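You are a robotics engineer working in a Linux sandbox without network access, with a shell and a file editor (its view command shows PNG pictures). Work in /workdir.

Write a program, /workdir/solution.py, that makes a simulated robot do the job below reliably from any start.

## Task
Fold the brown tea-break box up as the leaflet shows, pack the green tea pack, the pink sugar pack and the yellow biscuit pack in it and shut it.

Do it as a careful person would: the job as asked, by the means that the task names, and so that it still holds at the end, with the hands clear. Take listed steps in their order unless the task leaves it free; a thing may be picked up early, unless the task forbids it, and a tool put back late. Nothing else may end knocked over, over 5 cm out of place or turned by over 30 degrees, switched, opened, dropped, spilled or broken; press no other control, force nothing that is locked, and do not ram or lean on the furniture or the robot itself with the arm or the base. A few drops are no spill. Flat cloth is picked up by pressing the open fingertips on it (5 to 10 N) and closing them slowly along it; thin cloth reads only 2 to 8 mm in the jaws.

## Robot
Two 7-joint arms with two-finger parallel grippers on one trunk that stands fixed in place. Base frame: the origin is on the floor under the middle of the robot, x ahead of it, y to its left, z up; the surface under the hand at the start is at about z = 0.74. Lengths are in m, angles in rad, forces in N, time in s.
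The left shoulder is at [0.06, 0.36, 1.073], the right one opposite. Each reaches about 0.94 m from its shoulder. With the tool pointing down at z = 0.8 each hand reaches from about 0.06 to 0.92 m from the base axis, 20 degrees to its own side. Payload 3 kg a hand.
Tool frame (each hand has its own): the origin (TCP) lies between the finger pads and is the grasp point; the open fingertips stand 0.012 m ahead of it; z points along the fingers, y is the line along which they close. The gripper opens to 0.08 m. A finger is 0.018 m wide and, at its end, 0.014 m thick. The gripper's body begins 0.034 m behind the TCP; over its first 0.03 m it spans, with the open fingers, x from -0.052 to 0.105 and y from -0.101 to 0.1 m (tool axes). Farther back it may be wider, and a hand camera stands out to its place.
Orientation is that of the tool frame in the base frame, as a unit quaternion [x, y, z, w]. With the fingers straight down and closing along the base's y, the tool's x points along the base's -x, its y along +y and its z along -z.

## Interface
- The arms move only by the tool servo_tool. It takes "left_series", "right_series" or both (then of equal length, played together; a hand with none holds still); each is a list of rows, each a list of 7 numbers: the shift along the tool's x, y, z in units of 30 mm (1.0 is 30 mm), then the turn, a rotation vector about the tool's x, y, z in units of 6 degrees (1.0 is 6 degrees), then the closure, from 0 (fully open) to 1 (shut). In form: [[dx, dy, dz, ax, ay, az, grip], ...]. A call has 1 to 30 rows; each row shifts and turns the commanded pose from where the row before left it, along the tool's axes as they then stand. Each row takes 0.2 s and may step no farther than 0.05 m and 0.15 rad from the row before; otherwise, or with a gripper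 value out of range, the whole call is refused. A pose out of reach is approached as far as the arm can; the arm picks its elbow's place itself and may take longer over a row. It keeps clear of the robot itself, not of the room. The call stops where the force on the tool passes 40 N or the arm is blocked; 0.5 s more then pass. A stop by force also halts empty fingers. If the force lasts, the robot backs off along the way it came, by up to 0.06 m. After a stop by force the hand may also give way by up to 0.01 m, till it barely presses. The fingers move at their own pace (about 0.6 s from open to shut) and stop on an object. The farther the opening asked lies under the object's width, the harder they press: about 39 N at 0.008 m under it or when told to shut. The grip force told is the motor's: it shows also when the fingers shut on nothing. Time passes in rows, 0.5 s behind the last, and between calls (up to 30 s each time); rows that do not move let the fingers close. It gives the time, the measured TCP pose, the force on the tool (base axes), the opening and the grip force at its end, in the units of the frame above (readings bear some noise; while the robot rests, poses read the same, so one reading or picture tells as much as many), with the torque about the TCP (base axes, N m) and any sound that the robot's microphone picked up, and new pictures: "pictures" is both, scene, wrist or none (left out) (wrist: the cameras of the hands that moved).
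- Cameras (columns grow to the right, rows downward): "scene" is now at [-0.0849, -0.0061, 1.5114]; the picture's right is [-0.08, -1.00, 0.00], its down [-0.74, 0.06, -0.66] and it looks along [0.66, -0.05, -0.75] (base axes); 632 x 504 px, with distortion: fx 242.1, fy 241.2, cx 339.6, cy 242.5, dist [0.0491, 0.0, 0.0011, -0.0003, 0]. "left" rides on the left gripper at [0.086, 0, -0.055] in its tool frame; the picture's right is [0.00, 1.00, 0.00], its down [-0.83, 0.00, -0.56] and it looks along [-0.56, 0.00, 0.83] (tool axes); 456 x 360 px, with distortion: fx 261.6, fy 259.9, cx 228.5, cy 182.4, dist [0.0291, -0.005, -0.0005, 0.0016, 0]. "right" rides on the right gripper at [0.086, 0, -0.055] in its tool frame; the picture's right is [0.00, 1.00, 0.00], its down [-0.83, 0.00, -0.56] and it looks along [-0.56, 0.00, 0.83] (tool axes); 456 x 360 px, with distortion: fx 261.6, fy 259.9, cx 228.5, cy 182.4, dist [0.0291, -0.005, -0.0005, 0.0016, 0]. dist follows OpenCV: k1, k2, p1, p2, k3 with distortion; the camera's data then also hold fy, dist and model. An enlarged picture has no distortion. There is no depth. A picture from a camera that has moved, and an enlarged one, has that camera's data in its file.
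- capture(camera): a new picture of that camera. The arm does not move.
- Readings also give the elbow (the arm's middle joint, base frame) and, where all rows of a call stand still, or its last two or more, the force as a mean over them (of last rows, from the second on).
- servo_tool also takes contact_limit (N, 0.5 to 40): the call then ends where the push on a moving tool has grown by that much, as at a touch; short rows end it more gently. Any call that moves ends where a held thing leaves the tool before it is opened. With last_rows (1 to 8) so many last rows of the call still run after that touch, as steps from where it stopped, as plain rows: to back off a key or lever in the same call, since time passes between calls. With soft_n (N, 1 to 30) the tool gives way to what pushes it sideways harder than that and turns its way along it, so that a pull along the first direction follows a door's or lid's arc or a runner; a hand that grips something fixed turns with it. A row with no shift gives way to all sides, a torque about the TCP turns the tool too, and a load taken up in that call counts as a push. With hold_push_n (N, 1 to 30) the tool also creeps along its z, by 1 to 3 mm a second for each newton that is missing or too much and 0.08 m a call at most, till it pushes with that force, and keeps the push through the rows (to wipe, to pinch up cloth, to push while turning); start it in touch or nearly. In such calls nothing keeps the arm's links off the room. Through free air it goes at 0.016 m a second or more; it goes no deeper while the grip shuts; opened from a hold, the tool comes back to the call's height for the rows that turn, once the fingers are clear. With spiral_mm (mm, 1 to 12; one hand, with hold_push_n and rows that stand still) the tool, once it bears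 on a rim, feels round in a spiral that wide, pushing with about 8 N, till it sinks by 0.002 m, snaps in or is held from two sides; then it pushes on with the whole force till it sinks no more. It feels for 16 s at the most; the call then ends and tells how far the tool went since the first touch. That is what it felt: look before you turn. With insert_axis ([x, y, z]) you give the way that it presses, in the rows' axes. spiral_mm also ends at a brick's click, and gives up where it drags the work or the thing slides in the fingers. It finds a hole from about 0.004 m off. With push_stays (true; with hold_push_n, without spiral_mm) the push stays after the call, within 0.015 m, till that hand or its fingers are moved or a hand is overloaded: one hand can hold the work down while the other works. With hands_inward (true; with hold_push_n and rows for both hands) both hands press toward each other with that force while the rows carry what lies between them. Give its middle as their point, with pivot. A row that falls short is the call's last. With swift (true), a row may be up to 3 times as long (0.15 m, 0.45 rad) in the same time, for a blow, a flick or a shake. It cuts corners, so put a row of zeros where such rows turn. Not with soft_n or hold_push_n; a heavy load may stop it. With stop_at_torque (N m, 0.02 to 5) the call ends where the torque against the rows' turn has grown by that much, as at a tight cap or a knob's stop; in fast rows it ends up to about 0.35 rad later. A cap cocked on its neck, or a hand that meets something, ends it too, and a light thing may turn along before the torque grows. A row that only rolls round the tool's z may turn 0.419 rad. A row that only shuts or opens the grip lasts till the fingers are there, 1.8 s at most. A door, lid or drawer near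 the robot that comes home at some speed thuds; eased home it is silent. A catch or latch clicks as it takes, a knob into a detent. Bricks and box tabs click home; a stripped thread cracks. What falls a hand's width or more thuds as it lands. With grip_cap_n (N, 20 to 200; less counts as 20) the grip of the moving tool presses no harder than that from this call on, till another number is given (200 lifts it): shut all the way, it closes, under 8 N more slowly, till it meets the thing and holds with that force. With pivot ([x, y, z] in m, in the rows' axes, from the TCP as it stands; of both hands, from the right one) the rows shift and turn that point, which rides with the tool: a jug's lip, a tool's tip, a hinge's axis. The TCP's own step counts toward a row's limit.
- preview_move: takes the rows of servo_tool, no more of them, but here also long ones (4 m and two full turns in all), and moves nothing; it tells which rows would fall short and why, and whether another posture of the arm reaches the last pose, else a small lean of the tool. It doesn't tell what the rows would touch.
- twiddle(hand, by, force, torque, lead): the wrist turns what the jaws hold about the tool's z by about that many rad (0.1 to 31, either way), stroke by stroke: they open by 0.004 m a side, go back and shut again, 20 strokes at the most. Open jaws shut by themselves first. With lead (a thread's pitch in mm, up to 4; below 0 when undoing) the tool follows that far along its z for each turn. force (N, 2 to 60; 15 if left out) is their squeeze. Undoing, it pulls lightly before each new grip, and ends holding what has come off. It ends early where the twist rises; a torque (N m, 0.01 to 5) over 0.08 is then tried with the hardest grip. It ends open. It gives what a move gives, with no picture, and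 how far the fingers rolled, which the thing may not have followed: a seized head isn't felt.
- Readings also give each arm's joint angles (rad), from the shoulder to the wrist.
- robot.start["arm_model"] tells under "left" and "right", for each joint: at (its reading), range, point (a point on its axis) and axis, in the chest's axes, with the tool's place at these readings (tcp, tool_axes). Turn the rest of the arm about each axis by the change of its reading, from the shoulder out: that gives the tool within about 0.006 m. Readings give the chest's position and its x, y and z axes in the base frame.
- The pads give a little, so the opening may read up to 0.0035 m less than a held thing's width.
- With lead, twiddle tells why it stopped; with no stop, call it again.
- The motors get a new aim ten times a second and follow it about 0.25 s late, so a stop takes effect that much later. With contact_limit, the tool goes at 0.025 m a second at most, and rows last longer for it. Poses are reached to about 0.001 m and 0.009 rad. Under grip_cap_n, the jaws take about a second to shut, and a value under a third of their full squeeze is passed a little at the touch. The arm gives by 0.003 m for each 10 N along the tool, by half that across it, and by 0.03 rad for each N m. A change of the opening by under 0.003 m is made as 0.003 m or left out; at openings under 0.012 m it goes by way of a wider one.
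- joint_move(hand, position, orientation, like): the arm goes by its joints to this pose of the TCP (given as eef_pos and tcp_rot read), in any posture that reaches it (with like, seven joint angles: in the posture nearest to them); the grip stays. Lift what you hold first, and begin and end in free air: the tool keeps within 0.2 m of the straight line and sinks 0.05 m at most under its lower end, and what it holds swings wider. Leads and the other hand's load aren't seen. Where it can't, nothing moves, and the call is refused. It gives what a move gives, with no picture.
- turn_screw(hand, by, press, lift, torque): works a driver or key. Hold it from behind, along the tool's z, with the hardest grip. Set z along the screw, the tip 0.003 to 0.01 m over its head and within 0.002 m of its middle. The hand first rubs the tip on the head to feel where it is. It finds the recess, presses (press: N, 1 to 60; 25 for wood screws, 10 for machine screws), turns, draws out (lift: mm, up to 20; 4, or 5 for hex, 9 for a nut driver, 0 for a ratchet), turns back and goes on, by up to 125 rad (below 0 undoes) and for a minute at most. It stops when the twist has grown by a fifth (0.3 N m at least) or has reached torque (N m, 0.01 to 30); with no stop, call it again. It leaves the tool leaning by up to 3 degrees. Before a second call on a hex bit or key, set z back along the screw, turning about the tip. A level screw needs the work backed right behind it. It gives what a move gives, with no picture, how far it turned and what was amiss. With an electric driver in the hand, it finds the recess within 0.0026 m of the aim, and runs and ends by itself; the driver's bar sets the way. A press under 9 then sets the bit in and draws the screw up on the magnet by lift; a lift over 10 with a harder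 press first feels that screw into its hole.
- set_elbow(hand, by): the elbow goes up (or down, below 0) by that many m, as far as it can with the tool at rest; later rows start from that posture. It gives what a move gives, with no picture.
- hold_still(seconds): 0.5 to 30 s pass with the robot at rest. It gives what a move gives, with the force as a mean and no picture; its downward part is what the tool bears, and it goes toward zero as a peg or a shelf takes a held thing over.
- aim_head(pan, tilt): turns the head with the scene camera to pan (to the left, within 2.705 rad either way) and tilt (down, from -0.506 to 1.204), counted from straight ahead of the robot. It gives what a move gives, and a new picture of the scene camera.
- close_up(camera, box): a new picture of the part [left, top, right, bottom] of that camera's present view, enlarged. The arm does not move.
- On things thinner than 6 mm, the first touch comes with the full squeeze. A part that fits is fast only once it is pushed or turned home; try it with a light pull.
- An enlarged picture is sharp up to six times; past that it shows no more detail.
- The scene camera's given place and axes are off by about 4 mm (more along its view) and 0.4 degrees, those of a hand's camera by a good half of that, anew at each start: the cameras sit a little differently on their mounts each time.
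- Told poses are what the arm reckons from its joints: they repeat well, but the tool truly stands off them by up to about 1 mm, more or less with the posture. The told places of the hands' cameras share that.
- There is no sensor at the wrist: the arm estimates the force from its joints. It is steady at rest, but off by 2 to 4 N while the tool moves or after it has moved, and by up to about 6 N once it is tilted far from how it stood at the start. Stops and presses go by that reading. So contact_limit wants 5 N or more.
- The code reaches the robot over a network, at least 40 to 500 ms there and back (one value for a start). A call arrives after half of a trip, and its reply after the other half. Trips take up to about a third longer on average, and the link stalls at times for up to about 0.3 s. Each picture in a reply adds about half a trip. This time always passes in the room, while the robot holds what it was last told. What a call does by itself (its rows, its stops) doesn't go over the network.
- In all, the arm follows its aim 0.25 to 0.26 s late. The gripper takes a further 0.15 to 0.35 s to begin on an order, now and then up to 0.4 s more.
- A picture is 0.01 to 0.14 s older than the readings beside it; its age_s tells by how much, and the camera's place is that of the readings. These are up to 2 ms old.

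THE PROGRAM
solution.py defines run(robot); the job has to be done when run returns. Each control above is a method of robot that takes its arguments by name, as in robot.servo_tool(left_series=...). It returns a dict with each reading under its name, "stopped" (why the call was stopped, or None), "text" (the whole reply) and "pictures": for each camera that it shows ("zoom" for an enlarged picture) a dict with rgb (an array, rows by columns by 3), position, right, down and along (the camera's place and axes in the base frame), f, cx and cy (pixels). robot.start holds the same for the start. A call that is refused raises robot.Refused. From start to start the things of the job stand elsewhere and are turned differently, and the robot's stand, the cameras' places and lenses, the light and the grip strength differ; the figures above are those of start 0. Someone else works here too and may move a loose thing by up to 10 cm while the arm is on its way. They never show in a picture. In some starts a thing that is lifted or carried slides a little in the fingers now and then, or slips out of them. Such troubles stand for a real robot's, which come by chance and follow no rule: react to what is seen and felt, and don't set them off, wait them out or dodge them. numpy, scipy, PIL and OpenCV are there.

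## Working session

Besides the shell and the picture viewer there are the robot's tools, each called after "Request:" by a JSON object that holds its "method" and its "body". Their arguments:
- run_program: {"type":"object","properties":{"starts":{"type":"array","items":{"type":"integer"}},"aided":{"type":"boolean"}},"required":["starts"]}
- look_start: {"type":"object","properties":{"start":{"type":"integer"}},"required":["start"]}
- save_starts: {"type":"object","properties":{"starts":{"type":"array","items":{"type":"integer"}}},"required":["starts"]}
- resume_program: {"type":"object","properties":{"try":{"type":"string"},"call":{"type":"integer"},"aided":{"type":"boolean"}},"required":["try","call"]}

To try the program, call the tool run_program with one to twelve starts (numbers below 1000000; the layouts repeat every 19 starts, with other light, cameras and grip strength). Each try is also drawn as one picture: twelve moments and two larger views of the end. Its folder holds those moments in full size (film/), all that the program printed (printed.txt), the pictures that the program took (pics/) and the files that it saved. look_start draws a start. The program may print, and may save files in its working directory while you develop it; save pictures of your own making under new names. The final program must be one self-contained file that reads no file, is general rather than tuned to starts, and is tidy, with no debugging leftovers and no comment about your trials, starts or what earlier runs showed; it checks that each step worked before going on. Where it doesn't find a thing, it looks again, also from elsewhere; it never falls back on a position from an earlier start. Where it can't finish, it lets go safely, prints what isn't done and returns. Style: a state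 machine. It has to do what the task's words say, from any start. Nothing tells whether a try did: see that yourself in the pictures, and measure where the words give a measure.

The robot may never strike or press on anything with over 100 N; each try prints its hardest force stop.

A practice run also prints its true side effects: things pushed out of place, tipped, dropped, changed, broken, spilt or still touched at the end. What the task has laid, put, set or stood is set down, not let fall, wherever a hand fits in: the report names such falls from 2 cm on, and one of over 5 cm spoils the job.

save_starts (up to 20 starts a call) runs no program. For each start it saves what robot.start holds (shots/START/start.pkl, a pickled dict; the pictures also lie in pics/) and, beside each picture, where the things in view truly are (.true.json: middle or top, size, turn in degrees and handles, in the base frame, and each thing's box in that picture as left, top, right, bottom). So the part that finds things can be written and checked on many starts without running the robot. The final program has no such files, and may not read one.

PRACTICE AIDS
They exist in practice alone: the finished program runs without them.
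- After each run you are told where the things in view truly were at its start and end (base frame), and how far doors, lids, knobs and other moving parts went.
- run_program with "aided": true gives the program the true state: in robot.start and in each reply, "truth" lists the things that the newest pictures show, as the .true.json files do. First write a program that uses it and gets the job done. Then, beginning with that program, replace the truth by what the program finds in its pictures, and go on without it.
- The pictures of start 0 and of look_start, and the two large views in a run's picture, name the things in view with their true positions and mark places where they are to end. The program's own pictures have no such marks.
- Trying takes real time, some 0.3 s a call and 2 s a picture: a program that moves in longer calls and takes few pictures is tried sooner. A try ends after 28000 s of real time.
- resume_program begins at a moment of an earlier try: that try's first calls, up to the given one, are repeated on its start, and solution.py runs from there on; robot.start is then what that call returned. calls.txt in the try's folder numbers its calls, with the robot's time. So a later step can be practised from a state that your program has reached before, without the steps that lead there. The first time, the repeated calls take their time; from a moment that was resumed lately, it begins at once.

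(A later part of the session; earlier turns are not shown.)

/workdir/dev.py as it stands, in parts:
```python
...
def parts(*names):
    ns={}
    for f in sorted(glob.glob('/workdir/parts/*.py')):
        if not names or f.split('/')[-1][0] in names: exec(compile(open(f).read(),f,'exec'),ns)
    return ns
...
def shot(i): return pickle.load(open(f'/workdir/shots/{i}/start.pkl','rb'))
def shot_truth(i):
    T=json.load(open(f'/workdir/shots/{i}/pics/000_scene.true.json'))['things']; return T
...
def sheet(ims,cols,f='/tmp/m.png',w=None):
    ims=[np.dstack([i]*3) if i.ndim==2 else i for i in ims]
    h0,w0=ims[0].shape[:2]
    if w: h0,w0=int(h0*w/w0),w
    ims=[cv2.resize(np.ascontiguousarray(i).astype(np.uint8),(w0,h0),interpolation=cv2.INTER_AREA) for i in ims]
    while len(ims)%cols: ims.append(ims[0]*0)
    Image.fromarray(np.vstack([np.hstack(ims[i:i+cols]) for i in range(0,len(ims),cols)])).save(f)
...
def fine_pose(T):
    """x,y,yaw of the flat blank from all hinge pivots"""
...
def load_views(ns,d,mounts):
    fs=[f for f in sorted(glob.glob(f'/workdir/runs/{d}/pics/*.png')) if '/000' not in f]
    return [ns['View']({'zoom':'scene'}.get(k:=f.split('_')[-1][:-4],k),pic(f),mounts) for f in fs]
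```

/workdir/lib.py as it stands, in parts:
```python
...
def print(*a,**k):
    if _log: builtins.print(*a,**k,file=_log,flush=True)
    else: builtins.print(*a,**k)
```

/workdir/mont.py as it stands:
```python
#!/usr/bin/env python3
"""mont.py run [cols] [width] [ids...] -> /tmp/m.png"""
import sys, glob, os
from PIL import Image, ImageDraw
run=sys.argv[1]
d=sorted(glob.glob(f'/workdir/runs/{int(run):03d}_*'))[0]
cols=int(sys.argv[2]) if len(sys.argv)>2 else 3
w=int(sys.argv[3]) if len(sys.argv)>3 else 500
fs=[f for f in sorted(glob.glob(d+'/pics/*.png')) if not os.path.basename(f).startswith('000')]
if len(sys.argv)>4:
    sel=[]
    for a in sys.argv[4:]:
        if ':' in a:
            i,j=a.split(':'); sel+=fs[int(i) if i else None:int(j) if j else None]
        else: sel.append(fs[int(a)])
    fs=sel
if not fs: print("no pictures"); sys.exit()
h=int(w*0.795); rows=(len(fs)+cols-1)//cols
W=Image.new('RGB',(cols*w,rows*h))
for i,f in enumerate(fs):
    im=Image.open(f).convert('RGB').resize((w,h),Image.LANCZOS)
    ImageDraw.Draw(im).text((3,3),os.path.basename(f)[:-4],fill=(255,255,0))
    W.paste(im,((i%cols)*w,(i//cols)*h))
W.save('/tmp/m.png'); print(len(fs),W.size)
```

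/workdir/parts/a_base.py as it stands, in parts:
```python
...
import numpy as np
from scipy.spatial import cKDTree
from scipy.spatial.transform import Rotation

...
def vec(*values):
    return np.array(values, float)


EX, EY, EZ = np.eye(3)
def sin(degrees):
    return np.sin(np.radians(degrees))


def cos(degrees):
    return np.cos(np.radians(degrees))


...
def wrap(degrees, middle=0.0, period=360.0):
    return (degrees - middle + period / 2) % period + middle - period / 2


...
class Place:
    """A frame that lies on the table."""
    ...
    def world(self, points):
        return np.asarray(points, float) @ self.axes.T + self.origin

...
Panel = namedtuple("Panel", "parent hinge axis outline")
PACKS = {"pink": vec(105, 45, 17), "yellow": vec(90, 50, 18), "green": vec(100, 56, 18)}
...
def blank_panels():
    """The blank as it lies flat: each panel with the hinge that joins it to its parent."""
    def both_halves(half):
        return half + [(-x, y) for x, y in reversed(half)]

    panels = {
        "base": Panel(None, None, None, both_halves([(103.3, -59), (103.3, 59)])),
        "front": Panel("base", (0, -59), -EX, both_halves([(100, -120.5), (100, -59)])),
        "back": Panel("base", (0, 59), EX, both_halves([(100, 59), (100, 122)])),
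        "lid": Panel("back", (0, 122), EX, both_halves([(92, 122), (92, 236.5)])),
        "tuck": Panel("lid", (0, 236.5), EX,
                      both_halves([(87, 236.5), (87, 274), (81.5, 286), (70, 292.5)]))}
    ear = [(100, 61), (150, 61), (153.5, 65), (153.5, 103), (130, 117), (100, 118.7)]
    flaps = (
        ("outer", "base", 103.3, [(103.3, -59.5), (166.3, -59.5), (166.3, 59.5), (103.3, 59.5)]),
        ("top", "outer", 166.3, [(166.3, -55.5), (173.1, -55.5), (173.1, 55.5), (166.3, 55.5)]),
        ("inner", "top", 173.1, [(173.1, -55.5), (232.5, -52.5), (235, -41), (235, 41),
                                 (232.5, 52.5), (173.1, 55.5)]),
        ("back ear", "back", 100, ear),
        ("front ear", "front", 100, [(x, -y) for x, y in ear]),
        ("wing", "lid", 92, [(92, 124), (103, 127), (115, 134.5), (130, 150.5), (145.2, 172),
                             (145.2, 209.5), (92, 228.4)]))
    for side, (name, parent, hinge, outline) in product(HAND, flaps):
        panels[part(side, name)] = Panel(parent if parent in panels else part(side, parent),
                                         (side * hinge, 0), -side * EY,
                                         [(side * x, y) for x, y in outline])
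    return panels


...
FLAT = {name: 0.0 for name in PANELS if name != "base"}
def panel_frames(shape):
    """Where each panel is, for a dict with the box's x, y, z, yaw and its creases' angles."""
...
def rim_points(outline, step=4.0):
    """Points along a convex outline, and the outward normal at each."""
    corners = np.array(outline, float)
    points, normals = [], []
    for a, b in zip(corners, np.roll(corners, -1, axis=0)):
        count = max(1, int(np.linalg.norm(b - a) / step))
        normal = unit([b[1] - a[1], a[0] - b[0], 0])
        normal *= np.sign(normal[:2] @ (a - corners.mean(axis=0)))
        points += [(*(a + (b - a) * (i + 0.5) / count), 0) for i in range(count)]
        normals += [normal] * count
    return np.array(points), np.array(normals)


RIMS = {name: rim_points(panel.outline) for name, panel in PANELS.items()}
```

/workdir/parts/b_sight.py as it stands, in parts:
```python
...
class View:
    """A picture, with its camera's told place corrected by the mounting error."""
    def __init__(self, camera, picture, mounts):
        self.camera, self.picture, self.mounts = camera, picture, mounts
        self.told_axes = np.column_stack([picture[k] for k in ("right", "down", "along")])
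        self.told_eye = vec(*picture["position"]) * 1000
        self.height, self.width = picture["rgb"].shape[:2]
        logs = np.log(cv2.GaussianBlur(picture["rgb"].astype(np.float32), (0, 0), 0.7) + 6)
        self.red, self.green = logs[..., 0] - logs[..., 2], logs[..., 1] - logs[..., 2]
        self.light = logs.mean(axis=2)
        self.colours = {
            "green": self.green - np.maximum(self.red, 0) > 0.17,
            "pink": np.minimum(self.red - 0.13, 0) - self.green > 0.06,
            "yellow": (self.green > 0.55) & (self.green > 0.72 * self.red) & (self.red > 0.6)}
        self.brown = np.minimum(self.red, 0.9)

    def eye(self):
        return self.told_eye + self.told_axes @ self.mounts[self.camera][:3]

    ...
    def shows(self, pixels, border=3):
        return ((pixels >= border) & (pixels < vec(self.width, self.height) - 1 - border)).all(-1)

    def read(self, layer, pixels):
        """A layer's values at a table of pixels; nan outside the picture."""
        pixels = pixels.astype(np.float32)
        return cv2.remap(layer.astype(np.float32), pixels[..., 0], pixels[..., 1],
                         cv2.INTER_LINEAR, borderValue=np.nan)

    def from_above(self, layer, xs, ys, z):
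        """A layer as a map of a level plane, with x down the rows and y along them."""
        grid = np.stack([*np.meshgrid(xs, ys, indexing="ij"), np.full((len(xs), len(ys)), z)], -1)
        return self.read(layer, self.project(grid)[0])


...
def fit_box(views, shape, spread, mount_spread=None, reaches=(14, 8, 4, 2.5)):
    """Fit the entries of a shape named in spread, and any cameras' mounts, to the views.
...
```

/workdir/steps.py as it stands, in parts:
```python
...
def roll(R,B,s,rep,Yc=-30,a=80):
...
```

View /tmp/m.png

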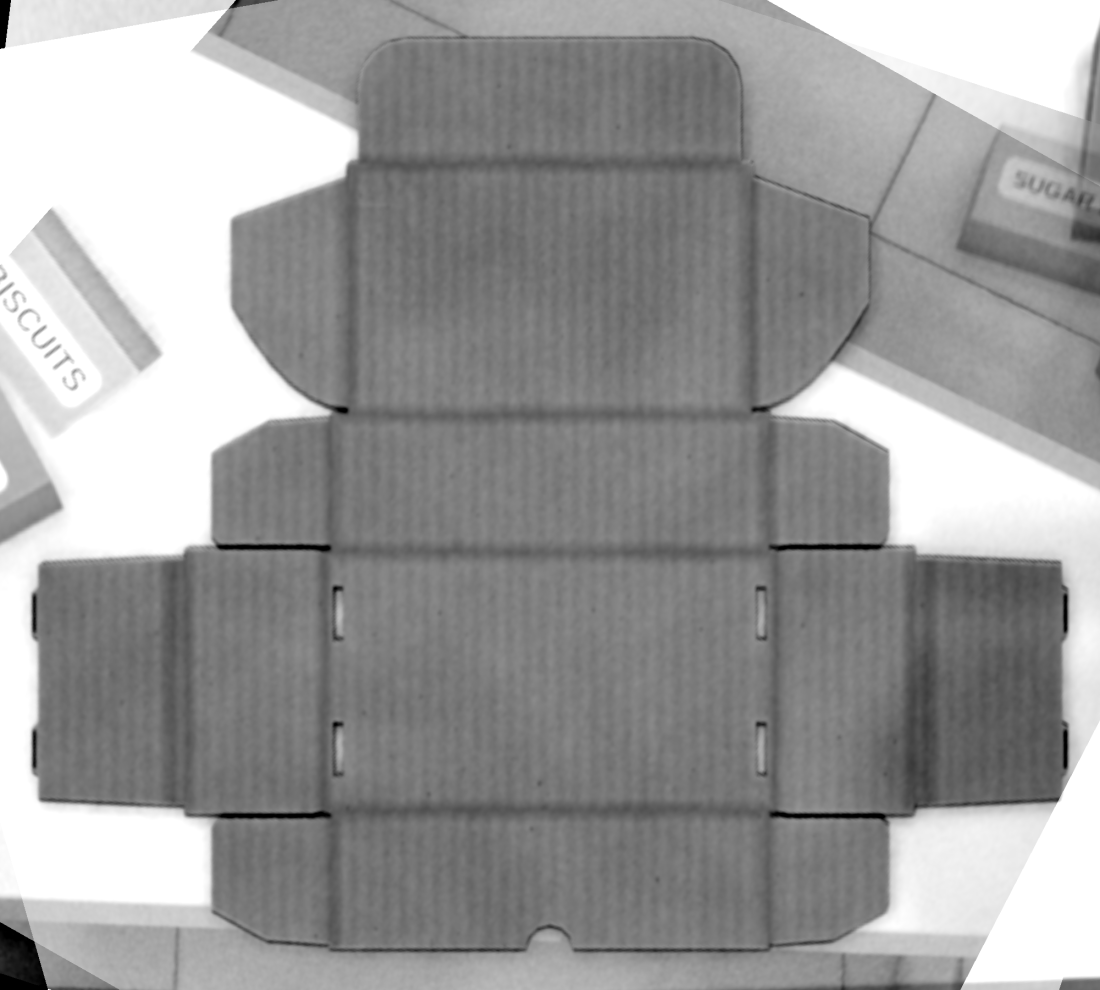

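```bash
cd /workdir; python3 - <<'EOF'
s=open('parts/a_base.py').read()
a=s.index("    def both_halves(half):"); b=s.index("    for side, (name, parent, hinge, outline) in product")
s=s[:a]+'''    def across(half):
        return half + [(-x, y) for x, y in reversed(half)]

    def along(half):
        return half + [(x, -y) for x, y in reversed(half)]

    panels = {
        "base": Panel(None, None, None, across([(103.3, -59), (103.3, 59)])),
        "front": Panel("base", (0, -59), -EX, across([(100.5, -121.4), (100.5, -59)])),
        "back": Panel("base", (0, 59), EX, across([(100.5, 59), (100.5, 122)])),
        "lid": Panel("back", (0, 122), EX, across([(92, 122), (92, 236.5)])),
        "tuck": Panel("lid", (0, 236.5), EX,
                      across([(87.5, 236.5), (87.5, 275), (82, 287.5), (70, 294)]))}
    ear = [(100, 61), (151, 61), (154.4, 65), (154.4, 103.5), (131, 117.6), (100, 119.2)]
    flaps = (
        ("outer", "base", 103.3, along([(103.3, 59.8), (166.3, 59.8)])),
        ("top", "outer", 166.3, along([(166.3, 55.8), (173.1, 55.8)])),
        ("inner", "top", 173.1, along([(173.1, 55.8), (233.8, 52.8), (233.8, 42), (236.3, 41),
                                       (236.3, 20), (233.8, 19)])),
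        ("back ear", "back", 100, ear),
        ("front ear", "front", 100, [(x, -y) for x, y in ear]),
        ("wing", "lid", 92, [(92, 124.5), (103.5, 127.5), (115.5, 135), (131, 151), (146, 172.7),
                             (146, 210.5), (92, 229.5)]))
'''+s[b:]
s=s.replace('"""Points along a convex outline, and the outward normal at each."""','"""Points along an outline, and the outward normal at each."""')
open('parts/a_base.py','w').write(s)
s=open('parts/b_sight.py').read()
s=s.replace('''        return ((pixels >= border) & (pixels < vec(self.width, self.height) - 1 - border)).all(-1)
''','''        """Whether pixels lie in the picture and, for a hand's camera, short of the fingers."""
        limit = vec(self.width, self.height * (1 if self.camera == "scene" else 0.69))
        return ((pixels >= border) & (pixels < limit - 1 - border)).all(-1)
''')
open('parts/b_sight.py','w').write(s)
EOF
cat > t.py <<'EOF'
from dev import *
ns=parts('a','b'); globals().update(ns)
np.set_printoptions(precision=2)
for d,i in (('068_start2',2),('068_start8',8),('068_start17',17)):
    mounts={c:np.zeros(6) for c in ('scene','left','right')}
    vs=load_views(ns,d,mounts)[1:]
    tx,ty,tyaw=fine_pose(shot_truth(i))
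    sh=dict(FLAT,x=tx+6,y=ty-5,z=740,yaw=tyaw)
    ms={'scene':[4,4,6,.4,.4,.4],'left':[2.4]*3+[.24]*3,'right':[2.4]*3+[.24]*3}
    for sp,sel in ((dict(x=20,y=20,yaw=3,z=10),vs),(dict(x=20,y=20,yaw=3),vs),(dict(x=20,y=20,yaw=3),vs[:3]+vs[5:7])):
        for m in mounts.values(): m[:]=0
        f=fit_box(sel,sh,sp,ms,reaches=(20,14,8,4,2.5,2.5))
        print(i,np.array([f.shape['x']-tx,f.shape['y']-ty,wrap(f.shape['yaw']-tyaw),f.shape['z']-740]),sum(f.support.values()),*mounts.values())
    print('   single',*[np.array([(g:=fit_box([v],f.shape,dict(x=10,y=10,yaw=3),reaches=(4,2.5)).shape)[k]-f.shape[k] for k in ('x','y','yaw')]).round(1) for v in vs])
EOF
python3 t.py
```

```text
2 [-0.39  0.03 -0.18  0.43] [5832. 5984.] [-1.83  2.    1.08  0.24 -0.22  0.4 ] [-2.38 -0.25 -2.38 -0.18  0.07  0.02] [ 0.96 -0.78  0.8  -0.11 -0.45  0.04]
2 [-0.39  0.03 -0.18  0.  ] [5832. 5984.] [-1.84  2.25  1.39  0.24 -0.22  0.4 ] [-2.38 -0.46 -2.03 -0.17  0.07  0.02] [ 0.97 -0.99  1.15 -0.11 -0.45  0.04]
2 [-0.36  0.27 -0.15  0.  ] [2988. 3028.] [-1.87  1.9   1.27  0.22 -0.24  0.37] [-1.89 -0.29 -2.51 -0.14 -0.03 -0.04] [-0.38 -0.28 -0.92  0.07 -0.14  0.09]
   single [0. 0. 0.] [-0.3  0.2 -0.1] [-0.7 -0.3  0.2] [-0. -0.  0.] [-1.7 -1.   0.5] [0.2 0.6 0.2] [ 0.3 -0.6 -0. ] [ 0. -0.  0.]
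8 [-0.21  0.79  0.06  0.92] [5756. 5924.] [ 3.15  1.18  1.04  0.44 -0.51 -0.29] [-0.34  0.27 -2.85 -0.27  0.19  0.04] [-0.35 -0.63  2.33 -0.08 -0.1   0.27]
8 [-0.22  0.79  0.06  0.  ] [5756. 5924.] [ 3.17  1.69  1.74  0.43 -0.51 -0.29] [-0.35 -0.19 -2.11 -0.26  0.19  0.05] [-0.35 -1.08  3.07 -0.07 -0.1   0.27]
8 [-0.22  0.78  0.05  0.  ] [2964. 2980.] [ 2.47  1.55  1.61  0.43 -0.47 -0.29] [ 0.51  0.53 -2.09 -0.15  0.    0.  ] [-0.24 -0.66  2.48 -0.07 -0.1   0.09]
   single [-0.  0. -0.] [-0.4 -0.3 -0.1] [-0.5  0.3  0.1] [-0.2 -0.5 -0. ] [-0.2  0.7  0.2] [ 0.3 -0.5  0.1] [ 0.1  0.3 -0. ] [-0.  0. -0.]
17 [-0.59  0.49 -0.29  2.96] [5836. 5912.] [-1.71  3.27 -0.72  0.15  0.3   0.27] [-0.71  2.46  1.1  -0.14 -0.14  0.27] [ 3.93 -0.48 -0.14 -0.13 -0.25  0.24]
17 [-0.61  0.49 -0.29  0.  ] [5848. 5912.] [-1.74  4.49  1.86  0.15  0.3   0.27] [-0.73  0.98  3.49 -0.11 -0.14  0.27] [ 3.96 -1.99  2.26 -0.09 -0.26  0.24]
17 [-0.7   0.49 -0.27  0.  ] [2936. 2960.] [-1.25  4.3   1.62  0.13  0.28  0.26] [-0.7   1.17  3.03 -0.1  -0.08  0.22] [ 2.81 -1.56  2.21  0.    0.    0.24]
   single [ 0. -0.  0.] [-0.2  0.2 -0.1] [-0.6 -0.3  0.2] [ 0.5 -0.1  0. ] [-0.5 -0.3  0.1] [ 0.6 -0.1  0.2] [-0.2 -0.1  0. ] [0. 0. 0.]
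```

```bash
cd /workdir; python3 - <<'EOF'
s=open('parts/a_base.py').read()
s=s.replace("from scipy.spatial import cKDTree\n","from scipy.optimize import least_squares\n")
open('parts/a_base.py','w').write(s)
EOF
cat >> parts/b_sight.py <<'EOF'


def pack_corners(name, place):
    """The eight corners of a pack; its place is under its middle, with X along its length."""
    return place.world(vec(*product((-0.5, 0.5), (-0.5, 0.5), (0, 1))) * PACKS[name])


def find_pack(view, name, z, near=(600, 0), radius=620):
    """The place of a pack that lies flat at height z and is wholly in view, or None."""
    step, top, eye = 1.5, z + PACKS[name][2], view.eye()
    xs, ys = (np.arange(middle - radius, middle + radius, step) for middle in near[:2])
    mask = np.uint8(view.from_above(view.colours[name], xs, ys, top) > 0.5)
    mask = cv2.morphologyEx(cv2.morphologyEx(mask, cv2.MORPH_CLOSE, np.ones((5, 5))),
                            cv2.MORPH_OPEN, np.ones((2, 2)))
    ways = vec(*((cos(a), sin(a)) for a in range(0, 360, 12))).T

    def misses(values, extents):
        x, y, yaw, margin = values
        rays = pack_corners(name, Place(x, y, yaw, z)) - eye
        corners = eye + rays * (top - eye[2]) / rays[:, 2:]
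        return np.append((corners[:, :2] @ ways).max(axis=0) + margin - extents, 3 * margin)

    fits = []
    for contour in cv2.findContours(mask, cv2.RETR_EXTERNAL, cv2.CHAIN_APPROX_SIMPLE)[0]:
        points = contour[:, 0, ::-1] * step + (xs[0], ys[0])
        if 0.7 < cv2.contourArea(cv2.convexHull(contour)) * step ** 2 / PACKS[name][:2].prod() < 2.2:
            fits += [least_squares(misses, (*points.mean(axis=0), yaw, 0), args=((points @ ways).max(axis=0),))
                     for yaw in (0, 60, 120)]
    best = min(fits, key=lambda fit: fit.cost, default=None)
    return Place(*best.x[:3], z) if best and np.sqrt(np.mean(best.fun ** 2)) < 2.2 else None


def footprint(shape, margin=0.0):
    """Points that fill what the box covers, seen from above."""
    frames = panel_frames(shape)
    return np.concatenate([(points + margin * normals) @ frames[name][0].T + frames[name][1]
                           for name, (points, normals) in RIMS.items()])


def free_area(view, middle, known):
    """The corners of the clear table round a point: it ends at the first long, sharp line.

    known lists the outlines (arrays of points) of things whose edges do not count.
    """
    step = 2.0
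    xs, ys = np.arange(150, 1000, step), np.arange(-700, 700, step)
    light = view.from_above(view.light, xs, ys, middle[2])
    covered = np.zeros(light.shape, np.uint8)
    for points in known:
        rays = points - view.eye()
        spots = view.eye() + rays * (middle[2] - view.eye()[2]) / rays[:, 2:]
        cv2.fillConvexPoly(covered, cv2.convexHull(np.int32((spots[:, 1::-1] - (ys[0], xs[0])) / step)), 1)
    covered = cv2.dilate(covered, np.ones((11, 11)))
    corners = np.zeros((2, 2))
    for axis, (grid, other) in enumerate(((xs, ys), (ys, xs))):
        change = np.nan_to_num(np.abs(np.roll(light, 1, axis) - np.roll(light, -1, axis))) * (covered == 0)
        sharp = np.moveaxis(np.uint8(change > 0.08), axis, 0)
        sharp = cv2.dilate(np.ascontiguousarray(sharp), np.ones((5, 1)))
        length = sharp[:, np.abs(other - middle[1 - axis]) < 380].sum(axis=1) * step
        lines = grid[length > 200]
        corners[:, axis] = (lines[lines < middle[axis] - 40].max(initial=grid[0]),
                            lines[lines > middle[axis] + 40].min(initial=grid[-1]))
    return corners
EOF
cat > t.py <<'EOF'
from dev import *
import time
ns=parts('a','b'); globals().update(ns)
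ims=[]
def test(v,i,tag):
    tx,ty,tyaw=fine_pose(shot_truth(i))
    sh=fit_box([v],dict(FLAT,x=tx,y=ty,z=740,yaw=tyaw),dict(x=20,y=20,yaw=3),reaches=(20,14,8,4)).shape
    out=[]; known=[]
    fr=panel_frames(sh); known=[RIMS[n][0]@fr[n][0].T+fr[n][1] for n in RIMS]
    t0=time.time()
    for n in PACKS:
        p=find_pack(v,n,740); t=[t for t in shot_truth(i) if t['name'].startswith(n)]
        if p: known.append(pack_corners(n,p))
        out.append(f"{n[0]}:"+('-' if p is None else '?' if not t else f"{p.origin[0]-t[0]['centre'][0]*1000-sh['x']+tx:.0f},{p.origin[1]-t[0]['centre'][1]*1000-sh['y']+ty:.0f},{wrap(p.yaw-t[0]['yaw'],0,180):.0f}"))
    c=free_area(v,vec(sh['x'],sh['y'],740),known)
    print(tag,*out,c.T.ravel(),round(time.time()-t0,1))
    xs,ys=np.arange(150,1000,2.),np.arange(-700,700,2.)
    im=np.dstack([np.nan_to_num(v.from_above(v.picture['rgb'][...,k],xs,ys,740)) for k in range(3)]).astype(np.uint8).copy()
    cv2.rectangle(im,(int((c[0,1]+700)/2),int((c[0,0]-150)/2)),(int((c[1,1]+700)/2),int((c[1,0]-150)/2)),(255,0,0),2); ims.append(im[::-1,::-1])
for d,i in (('068_start2',2),('068_start8',8),('068_start17',17)):
    mounts={c:np.zeros(6) for c in ('scene','left','right')}
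    vs=load_views(ns,d,mounts); test(vs[0],i,d)
for i in range(19):
    test(View('scene',shot(i)['pictures']['scene'],mounts),i,i)
sheet(ims,4,w=400)
EOF
python3 t.py
```

```text
068_start2 p:4,1,1 y:3,-0,0 g:-0,1,1 [ 344.  810. -630.  326.] 0.4
068_start8 p:- y:- g:- [ 292.  760. -622.  172.] 0.3
068_start17 p:3,0,-0 y:- g:- [ 250.  720. -262.  438.] 0.3
0 p:- y:- g:- [ 454.  826. -282.  258.] 0.3
1 p:3,-1,-1 y:- g:- [ 352.  940. -520.  238.] 0.4
2 p:- y:- g:- [ 346.  826. -354.  324.] 0.3
3 p:2,1,1 y:- g:1,3,-1 [ 304.  780. -614.  340.] 0.3
4 p:3,0,1 y:- g:- [ 312.  994. -568.  382.] 0.4
5 p:- y:- g:- [ 304.  904. -576.  376.] 0.3
6 p:1,4,-1 y:- g:- [ 298.  874. -514.  432.] 0.3
7 p:-4,5,-0 y:- g:- [ 242.  720. -612.  330.] 0.4
8 p:- y:- g:- [ 292.  786. -622.  172.] 0.3
9 p:- y:- g:- [ 344.  926. -532.  426.] 0.3
10 p:11,-1,2 y:- g:- [ 452.  948. -296.  436.] 0.3
11 p:- y:- g:- [ 348.  818. -366.  246.] 0.3
12 p:-2,1,0 y:- g:- [ 250.  834. -570.  376.] 0.3
13 p:- y:- g:- [ 292.  792. -516.  358.] 0.3
14 p:-1,-0,-0 y:- g:- [ 300.  738. -584.  370.] 0.4
15 p:- y:- g:- [ 348.  924. -292.  434.] 0.4
16 p:3,5,-1 y:- g:- [ 348.  856. -394.   64.] 0.3
17 p:3,0,0 y:- g:- [ 250.  846. -516.  438.] 0.3
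18 p:- y:- g:- [ 448.  944. -258.  456.] 0.3
```

View /tmp/m.png

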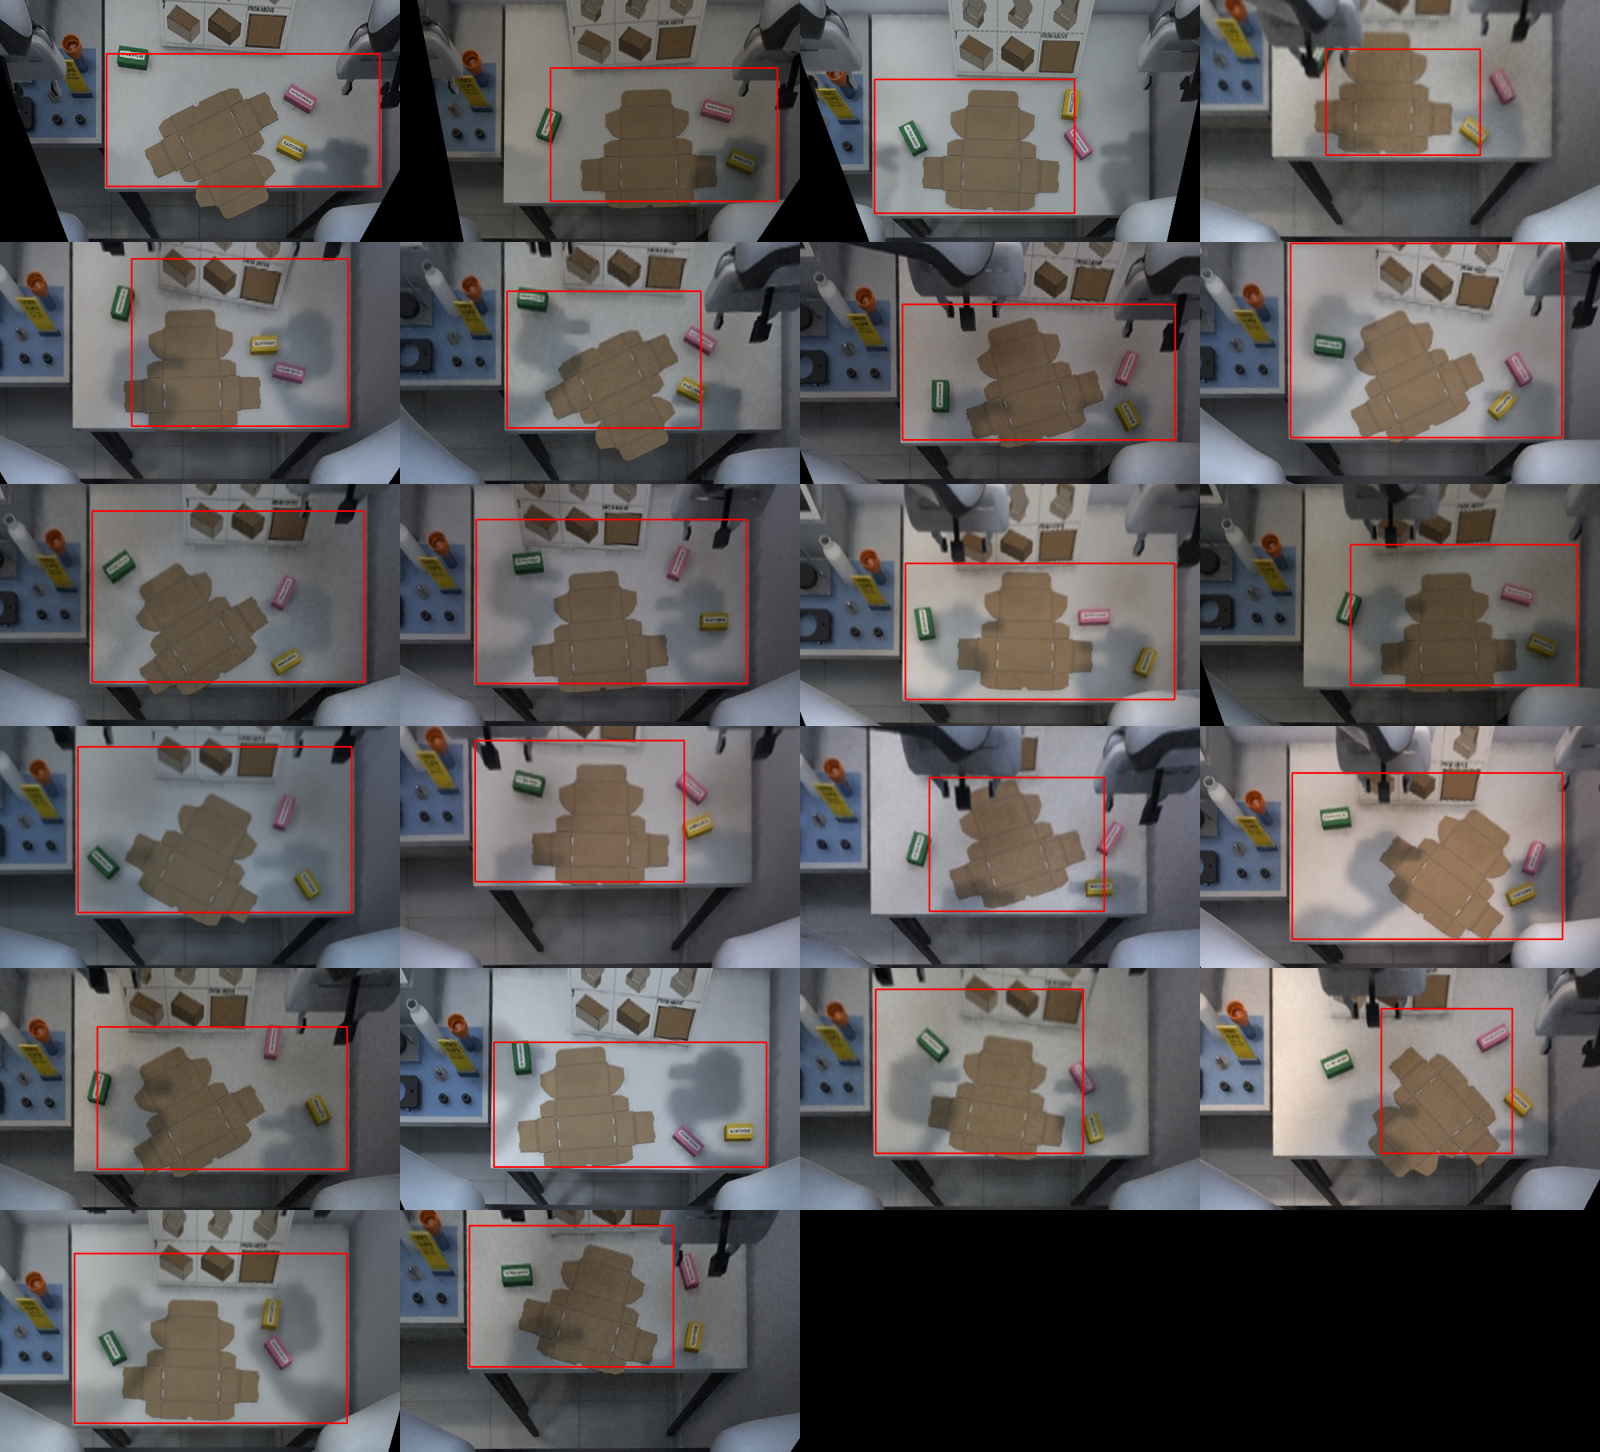

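```bash
cd /workdir; cat > t.py <<'EOF'
from dev import *
ns=parts('a','b'); globals().update(ns)
np.set_printoptions(precision=2)
ims=[]
mounts={c:np.zeros(6) for c in ('scene','left','right')}
V=[(load_views(ns,d,mounts)[0],i) for d,i in (('068_start2',2),('068_start8',8),('068_start17',17))]+[(View('scene',shot(i)['pictures']['scene'],mounts),i) for i in (6,16)]
for v,i in V:
    for n in PACKS:
        t=[t for t in shot_truth(i) if t['name'].startswith(n)][0]; c=np.array(t['centre'])*1000
        xs,ys=c[0]+np.arange(-80,80,1.),c[1]+np.arange(-80,80,1.)
        im=np.dstack([np.nan_to_num(v.from_above(v.picture['rgb'][...,k],xs,ys,758)) for k in range(3)])
        m=v.from_above(v.colours[n],xs,ys,758)>0.5
        r,g=v.from_above(v.red,xs,ys,758),v.from_above(v.green,xs,ys,758)
        print(i,n,np.percentile(r[m],[10,50,90]),np.percentile(g[m],[10,50,90]),'bg',np.median(r[:10]).round(2),np.median(g[:10]).round(2))
        ims+=[np.clip(im*1.4,0,255),m*255]
sheet(ims,6,w=200)
EOF
python3 t.py
```

```text
2 pink [0.13 0.22 0.26] [-0.25 -0.21 -0.12] bg -0.02 -0.01
2 yellow [0.77 1.17 1.35] [0.67 1.03 1.2 ] bg -0.05 -0.02
2 green [-0.26 -0.22 -0.13] [0.22 0.36 0.4 ] bg -0.02 0.0
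8 pink [0.32 0.37 0.39] [-0.18 -0.14 -0.08] bg 0.1 0.06
8 yellow [0.77 1.19 1.42] [0.66 1.04 1.27] bg -0.05 -0.01
8 green [-0.15 -0.1   0.01] [0.27 0.43 0.48] bg 0.07 0.06
17 pink [0.12 0.21 0.24] [-0.26 -0.23 -0.14] bg -0.05 -0.01
17 yellow [0.78 1.2  1.43] [0.68 1.06 1.29] bg -0.05 -0.01
17 green [-0.29 -0.25 -0.16] [0.22 0.35 0.4 ] bg -0.05 -0.01
6 pink [0.12 0.19 0.24] [-0.21 -0.16 -0.1 ] bg -0.01 -0.03
6 yellow [0.68 0.97 1.25] [0.58 0.84 1.1 ] bg -0.08 -0.05
6 green [-0.27 -0.19 -0.09] [0.18 0.27 0.37] bg -0.05 -0.04
16 pink [0.16 0.24 0.31] [-0.21 -0.14 -0.08] bg 0.04 0.01
16 yellow [0.77 1.05 1.42] [0.6  0.86 1.2 ] bg 0.01 -0.01
16 green [-0.09  0.    0.06] [0.26 0.36 0.42] bg 0.1 0.05
```

View /tmp/m.png

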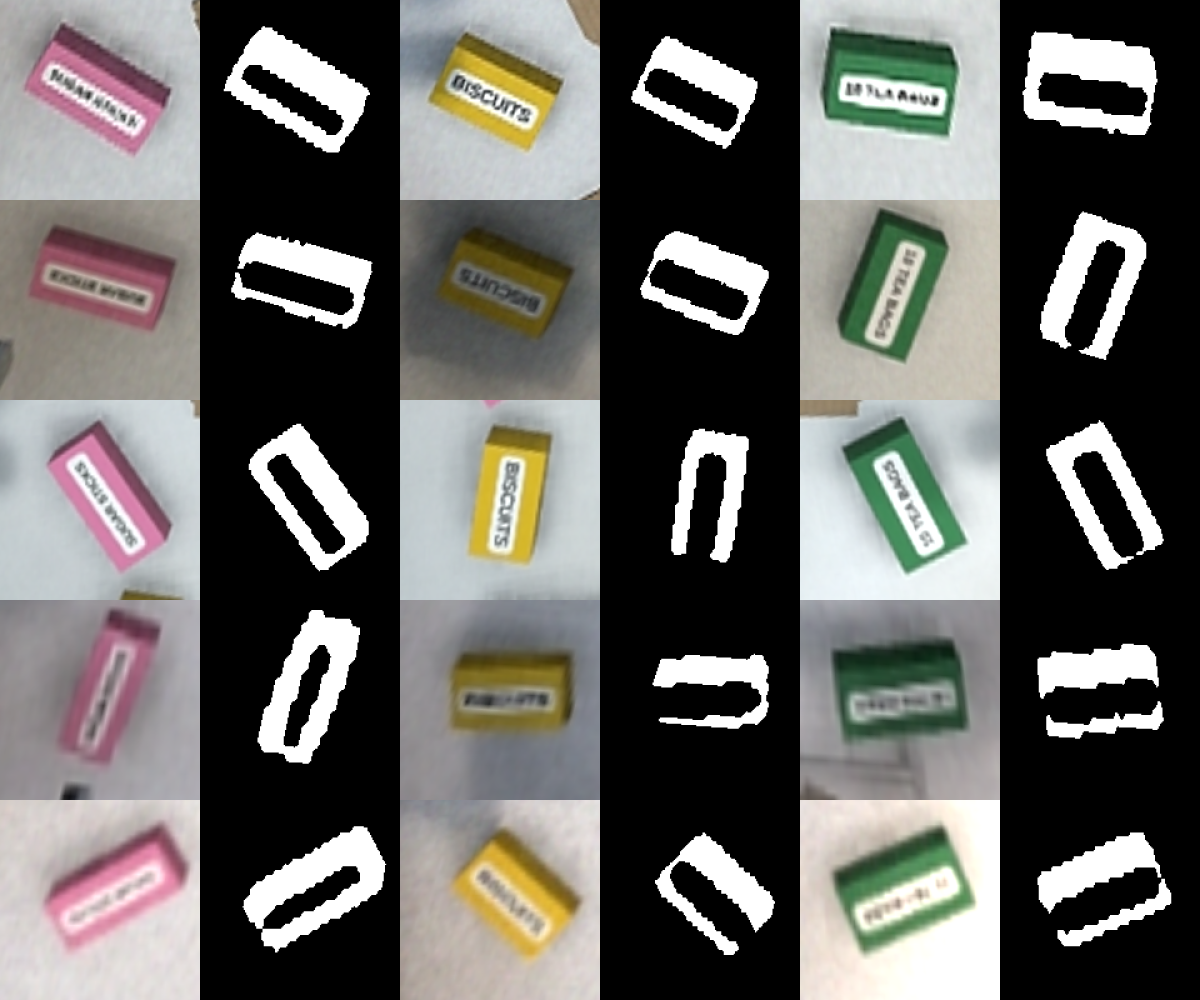

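```bash
cd /workdir; python3 - <<'EOF'
s=open('parts/b_sight.py').read()
a=s.index("        self.red, self.green ="); b=s.index("    def eye(self):")
s=s[:a]+'''        red = logs[..., 0] - logs[..., 2]
        tint = logs[..., 1] - logs[..., 2] - 0.55 * red  # near 0 for card and for white in any light
        self.light, self.brown = logs.mean(axis=2), np.minimum(red, 0.9)
        self.colours = {"pink": (tint < -0.15) & (red < 0.9), "yellow": (tint > 0.16) & (red > 0.35),
                        "green": (tint > 0.19) & (red < 0.35)}

'''+s[b:]
s=s.replace("+ margin - extents, 3 * margin)","+ margin - extents, margin)")
s=s.replace('''    return Place(*best.x[:3], z) if best and np.sqrt(np.mean(best.fun ** 2)) < 2.2 else None
''','''    if best is None:
        return None
    place = Place(*best.x[:3], z)
    tolerance = 1.5 + 0.7 * np.linalg.norm(place.origin - eye) / view.picture["f"]
    return place if max(np.sqrt(np.mean(best.fun ** 2)), abs(best.x[3]) / 1.5) < tolerance else None
''')
s=s.replace("if 0.7 < cv2.contourArea","if 0.6 < cv2.contourArea")
open('parts/b_sight.py','w').write(s)
EOF
cat > t.py <<'EOF'
from dev import *
import time
ns=parts('a','b'); globals().update(ns)
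def test(v,i,tag,cal=False):
    tx,ty,tyaw=fine_pose(shot_truth(i))
    sh=fit_box([v],dict(FLAT,x=tx,y=ty,z=740,yaw=tyaw),dict(x=20,y=20,yaw=3),reaches=(20,14,8,4)).shape
    out=[]; known=[]
    fr=panel_frames(sh); known=[RIMS[n][0]@fr[n][0].T+fr[n][1] for n in RIMS]
    for n in PACKS:
        p=find_pack(v,n,740); t=[t for t in shot_truth(i) if t['name'].startswith(n)]
        if p: known.append(pack_corners(n,p))
        out.append(f"{n[0]}:"+('-' if p is None else '?' if not t else f"{p.origin[0]-t[0]['centre'][0]*1000-sh['x']+tx:.0f},{p.origin[1]-t[0]['centre'][1]*1000-sh['y']+ty:.0f},{wrap(p.yaw-t[0]['yaw'],0,180):.0f}"))
    c=free_area(v,vec(sh['x'],sh['y'],740),known)
    print(tag,*out,c.T.ravel() if v.camera=='scene' else '')
for d,i in (('068_start2',2),('068_start8',8),('068_start17',17)):
    mounts={c:np.zeros(6) for c in ('scene','left','right')}
    vs=load_views(ns,d,mounts)
    for v in vs[:1]+vs[2:8]: test(v,i,d+v.camera)
for i in range(19):
    test(View('scene',shot(i)['pictures']['scene'],mounts),i,i)
EOF
python3 t.py
```

```text
068_start2scene p:4,1,1 y:3,-0,1 g:-0,1,1 [ 344.  810. -630.  326.]
068_start2left p:- y:- g:- 
068_start2right p:- y:2,1,1 g:- 
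068_start2left p:- y:- g:- 
068_start2right p:- y:- g:- 
068_start2left p:- y:- g:- 
068_start2right p:- y:1,1,1 g:- 
068_start8scene p:1,-1,0 y:2,1,-1 g:5,-1,-1 [ 292.  760. -622.  326.]
068_start8left p:- y:- g:- 
068_start8right p:5,1,1 y:4,-0,0 g:- 
068_start8left p:- y:- g:- 
068_start8right p:- y:- g:- 
068_start8left p:- y:- g:- 
068_start8right p:- y:2,-0,1 g:- 
068_start17scene p:4,0,0 y:3,1,3 g:2,3,-0 [ 250.  720. -516.  438.]
068_start17left p:- y:- g:3,2,0 
068_start17right p:5,0,0 y:6,1,1 g:- 
068_start17left p:- y:- g:- 
068_start17right p:- y:- g:- 
068_start17left p:- y:- g:1,3,0 
068_start17right p:3,-1,-1 y:- g:- 
0 p:1,-4,0 y:- g:- [ 454.  826. -282.  258.]
1 p:3,-1,0 y:4,-0,-0 g:5,2,-1 [ 352.  940. -520.  436.]
2 p:6,1,3 y:4,-1,1 g:2,2,0 [ 346.  938. -398.  324.]
3 p:4,0,1 y:4,-0,0 g:1,3,-1 [ 304.  780. -614.  340.]
4 p:3,0,1 y:1,2,-3 g:6,2,0 [ 312.  994. -568.  382.]
5 p:5,-1,-0 y:3,-0,-2 g:5,2,2 [ 304.  904. -576.  376.]
6 p:1,4,-1 y:2,6,-3 g:4,3,-3 [ 298.  874. -514.  432.]
7 p:-4,5,0 y:-5,8,2 g:1,2,-3 [ 242.  720. -612.  330.]
8 p:2,2,1 y:1,3,-2 g:7,1,-2 [ 292.  786. -622.  326.]
9 p:8,-1,-1 y:6,-2,1 g:2,4,2 [ 344.  926. -532.  426.]
10 p:11,-0,2 y:6,-0,-2 g:- [ 452.  948. -524.  436.]
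11 p:3,-1,0 y:-0,-2,-0 g:2,-1,1 [ 348.  818. -506.  442.]
12 p:-1,1,3 y:0,2,-2 g:- [ 250.  834. -570.  376.]
13 p:-1,0,-0 y:1,0,0 g:2,-2,-2 [ 292.  792. -516.  430.]
14 p:-1,0,-0 y:-3,-2,-2 g:3,1,-2 [ 300.  856. -584.  370.]
15 p:8,5,1 y:8,4,0 g:4,4,2 [ 348.  924. -510.  434.]
16 p:3,5,-1 y:5,4,-2 g:- [ 348.  856. -510.   64.]
17 p:3,0,0 y:3,1,5 g:2,3,-0 [ 250.  846. -516.  438.]
18 p:2,-2,-0 y:3,-3,4 g:3,6,-1 [ 448.  944. -258.  456.]
```

```bash
cd /workdir; for r in 034 040 047 054 055 057 058 059 062 064; do echo "== $r"; sed -n '4,$p' runs/${r}_start1/solution.py | grep -v '^    try\|except Stop\|def rep\|^    R=Rob' | cut -c1-260; done
```

```text
== 034
    B=Box(.457,.021,-88); B2=Box(.485,0,-90)
        set_front(R,B,B2,1,45,46.5,rep)
        back_wall(R,B2,1,13,rep2)
    report(R,B2,'end')
== 040
    B=Box(.485,0,-90); s=1; h='right'
    n=unit([s*0.34,0.94,0]); t=V(n[1],-n[0],0)*s
    def E(a,b,dz=0):
        r=np.interp(a,[50,90,143,156],[158.5,145,145,140]); z=-sd(22)*t-cd(22)*Z
        return B.tool(V(s*120,59+r*cd(a)+1.5*sd(a),1.0+r*sd(a)+dz)-b*n,z,t,1,off=(9,s*14,12))
        for a in (149,154,159):
            ok(R.go(h,E(a,3),v=0.06)); rep(a)
        R.call('hold_still',seconds=15); rep('held')
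        ok(R.go(h,*[E(a,3) for a in range(150,80,-10)],E(70,0),v=0.1)); rep('released')
        R.call('hold_still',seconds=20); rep('later')
== 047
    B=Box(.482,-.002,-92); s=1; h='right'
    n=unit([s*0.34,0.94,0]); t=V(n[1],-n[0],0)*s
    def E(a,b,dz=0):
        r=np.interp(a,[50,90,143,156],[158.5,145,145,140]); z=-sd(22)*t-cd(22)*Z
        return B.tool(V(s*120,59+r*cd(a)+1.5*sd(a),1.0+r*sd(a)+dz)-b*n,z,t,1,off=(9,s*14,12))
    def P(a,r,X=75):
        return B.tool(V(s*X,59+r*cd(a)+1.5*sd(a),1.5+r*sd(a)-1.5*cd(a)),V(-s*sd(10),0,-cd(10)),V(s,0,0),1,off=(0,s*14,12))
        rep('start')
        ok(R.go(h,P(140,140),v=0.08)); rep('lid')
        ok(R.go(h,P(138,52),v=0.08)); rep('wall')
        for a in (146,152,158,164):
            ok(R.go(h,P(a,52),v=0.03)); rep(a)
            if R.force(h)[2]>22: break
        R.call('hold_still',seconds=12); rep('held')
        ok(R.go(h,P(138,52),P(135,140),E(135,3),v=0.1)); rep('back')
        ok(R.go(h,*[E(a,3) for a in range(130,80,-10)],E(70,0),v=0.1)); rep('released')
== 054
    B=Box(.53,-0.05,-90)
    R.cmd['right']=loaded(B,fix(B,1,90),(0,0,-22))[:2]
        roll(R,B,-1,rep,a=90)
== 055
    B=Box(.53,-0.05,-90)
    R.cmd['right']=loaded(B,fix(B,1,90),(0,0,-15))[:2]
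        ok(R.go('left',side(B,-1)))
        B2=Box(.53,0,-90); drag(R,B,B2,1,90); B=B2
        wing(R,B,-1,rep,end=20)
== 057
    B=Box(.53,0,-90)
    R.cmd['right']=loaded(B,fix(B,1,90),(0,0,-22))[:2]
    def quiet(tag): pass
        ok(R.go('left',side(B,-1)))
        leave_front(R,B,1,90)
        f=lambda g: fix(B,-1,90,g,X=40)
        ok(R.go('left',along(f(G(40)),-60))); ok(R.go('left',f(G(40)),v=0.08)); ok(R.go('left',f(1)+(6,))); ok(R.go('left',loaded(B,f(1),(0,0,-22)),v=0.015)); rep('left holds')
        wing(R,B,1,rep,end=20)
        prebend(R,B,1,rep)
        ok(R.go('left',f(1),v=0.03)); ok(R.go('left',f(G(30))+(4,),along(f(G(30)),-50),side(B,-1))); rep('left gone')
== 058
    B=Box(.53,0,-90)
    R.cmd['right']=loaded(B,fix(B,1,90),(0,0,-22))[:2]
    def quiet(tag): pass
        ok(R.go('left',side(B,-1)))
        leave_front(R,B,1,90)
        f=lambda g: fix(B,-1,90,g,X=40)
        ok(R.go('left',side(B,-1,-115),shift(along(f(G(40)),-40),B,0,-56,0),along(f(G(40)),-40))); ok(R.go('left',f(G(40)),v=0.08)); ok(R.go('left',f(1)+(6,))); ok(R.go('left',loaded(B,f(1),(0,0,-22)),v=0.015)); rep('left holds')
        wing(R,B,1,rep,end=20)
        prebend(R,B,1,rep)
        ok(R.go('left',f(1),v=0.03)); ok(R.go('left',f(G(30))+(4,),along(f(G(30)),-40),shift(along(f(G(30)),-40),B,0,-56,0),side(B,-1,-115))); rep('left gone')
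== 059
    B=Box(.53,0,-90)
    R.cmd['right']=loaded(B,fix(B,1,90),(0,0,-22))[:2]
    def quiet(tag): pass
        prebend(R,B,-1,rep)
        leave_front(R,B,1,90)
        hold(R,B,-1); rep('left holds')
        wing(R,B,1,quiet,end=20); rep('wing')
        unhold(R,B,-1); rep('left gone')
== 062
    B=Box(.53,0,-90)
        pin_rim(R,B,-1)
        jack(R,B,1,rep)
        vee(R,B,1,rep); unpin_rim(R,B,-1); rep('unpinned'); shut(R,B,1,rep)
        R.call('hold_still',seconds=10); rep('later')
== 064
    B=Box(.53,0,-90)
    R.cmd['left']=loaded(B,rim(B,-1,63.3),(0,0,-20))[:2]; R.grip['left']=G(60)
        vee(R,B,1,rep); unpin_rim(R,B,-1); shut(R,B,1,rep)
        R.call('hold_still',seconds=10); rep('later')
```

```bash
cd /workdir; ls runs/066_start1/pics | grep png | tr '\n' ' '; cat runs/033_start1/log.txt | cut -c1-220 | head -30; python3 mont.py 66 4 380 :8
```

```text
241_zoom.png 248_scene.png 250_right.png 256_right.png 257_zoom.png 261_zoom.png 263_zoom.png 265_right.png 272_right.png 273_zoom.png 276_zoom.png 278_zoom.png 280_left.png 287_left.png 288_zoom.png 291_zoom.png [3]  | l(-20.2,88.4,7.4) F(-3,-3,18) g79.9 | r(44.8,-86.1,1.9) F(1,-0,0) g79.9
0:2.0/6.5 0:2.0/5.9 2:2.1/6.1 5:2.2/6.4 9:2.3/4.7 14:2.7/7.1 20:2.6/7.7 26:2.3/8.0 32:1.9/5.3
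[13] 32: B=29 F=7 | box (1,9,31) 0 29 | l(-19.7,89.8,7.7) F(-2,-0,17) g79.9 | r(44.6,-54.8,105.5) F(1,-6,2) g79.9
    grip 0.1
[16] rest: B=8 F=1 lO=1 rO=1 | box (1,2,10) 0 8 | l(-19.6,89.9,7.6) F(-1,-1,18) g79.9 | r(44.8,-85.8,25.0) F(2,-2,0) g79.9
    grip 0.0
[19] 39: B=36 F=4 lO=1 rO=1 | box (1,13,37) 0 36 | l(-19.6,89.9,7.8) F(-2,-0,18) g79.9 | r(44.9,-34.9,105.2) F(1,-3,-1) g79.9
    grip 0.0
[21] closed: B=32 F=16 L=1 lO=1 | box (2,8,34) 0 32 | l(-18.7,87.4,7.7) F(-1,-5,19) g79.9 | r(45.0,-67.3,89.6) F(-1,11,0) g8.3
    grip 21.4
[24] unpinned: B=28 F=22 | box (1,2,35) 0 31 | l(-240.0,39.0,188.1) F(1,-2,0) g79.9 | r(44.2,-71.1,91.4) F(0,-3,2) g6.8
    grip 17.0
[26] down: B=13 F=82 | box (1,2,8) 0 6 | l(-239.9,39.0,187.8) F(0,-2,0) g79.9 | r(44.6,-58.0,48.6) F(1,-0,3) g2.5
    grip 28.0
[28] touch: B=13 F=89 | box (1,1,1) 0 0 | l(-239.9,39.0,187.8) F(0,-2,0) g79.9 | r(44.6,-58.9,36.0) F(2,-2,7) g2.5
    grip 27.9
[29] end: B=13 F=89 | box (1,1,1) 0 0 | l(-239.9,39.0,187.8) F(0,-2,0) g79.9 | r(44.6,-58.9,36.0) F(2,-2,7) g2.5
8 (1520, 604)
```

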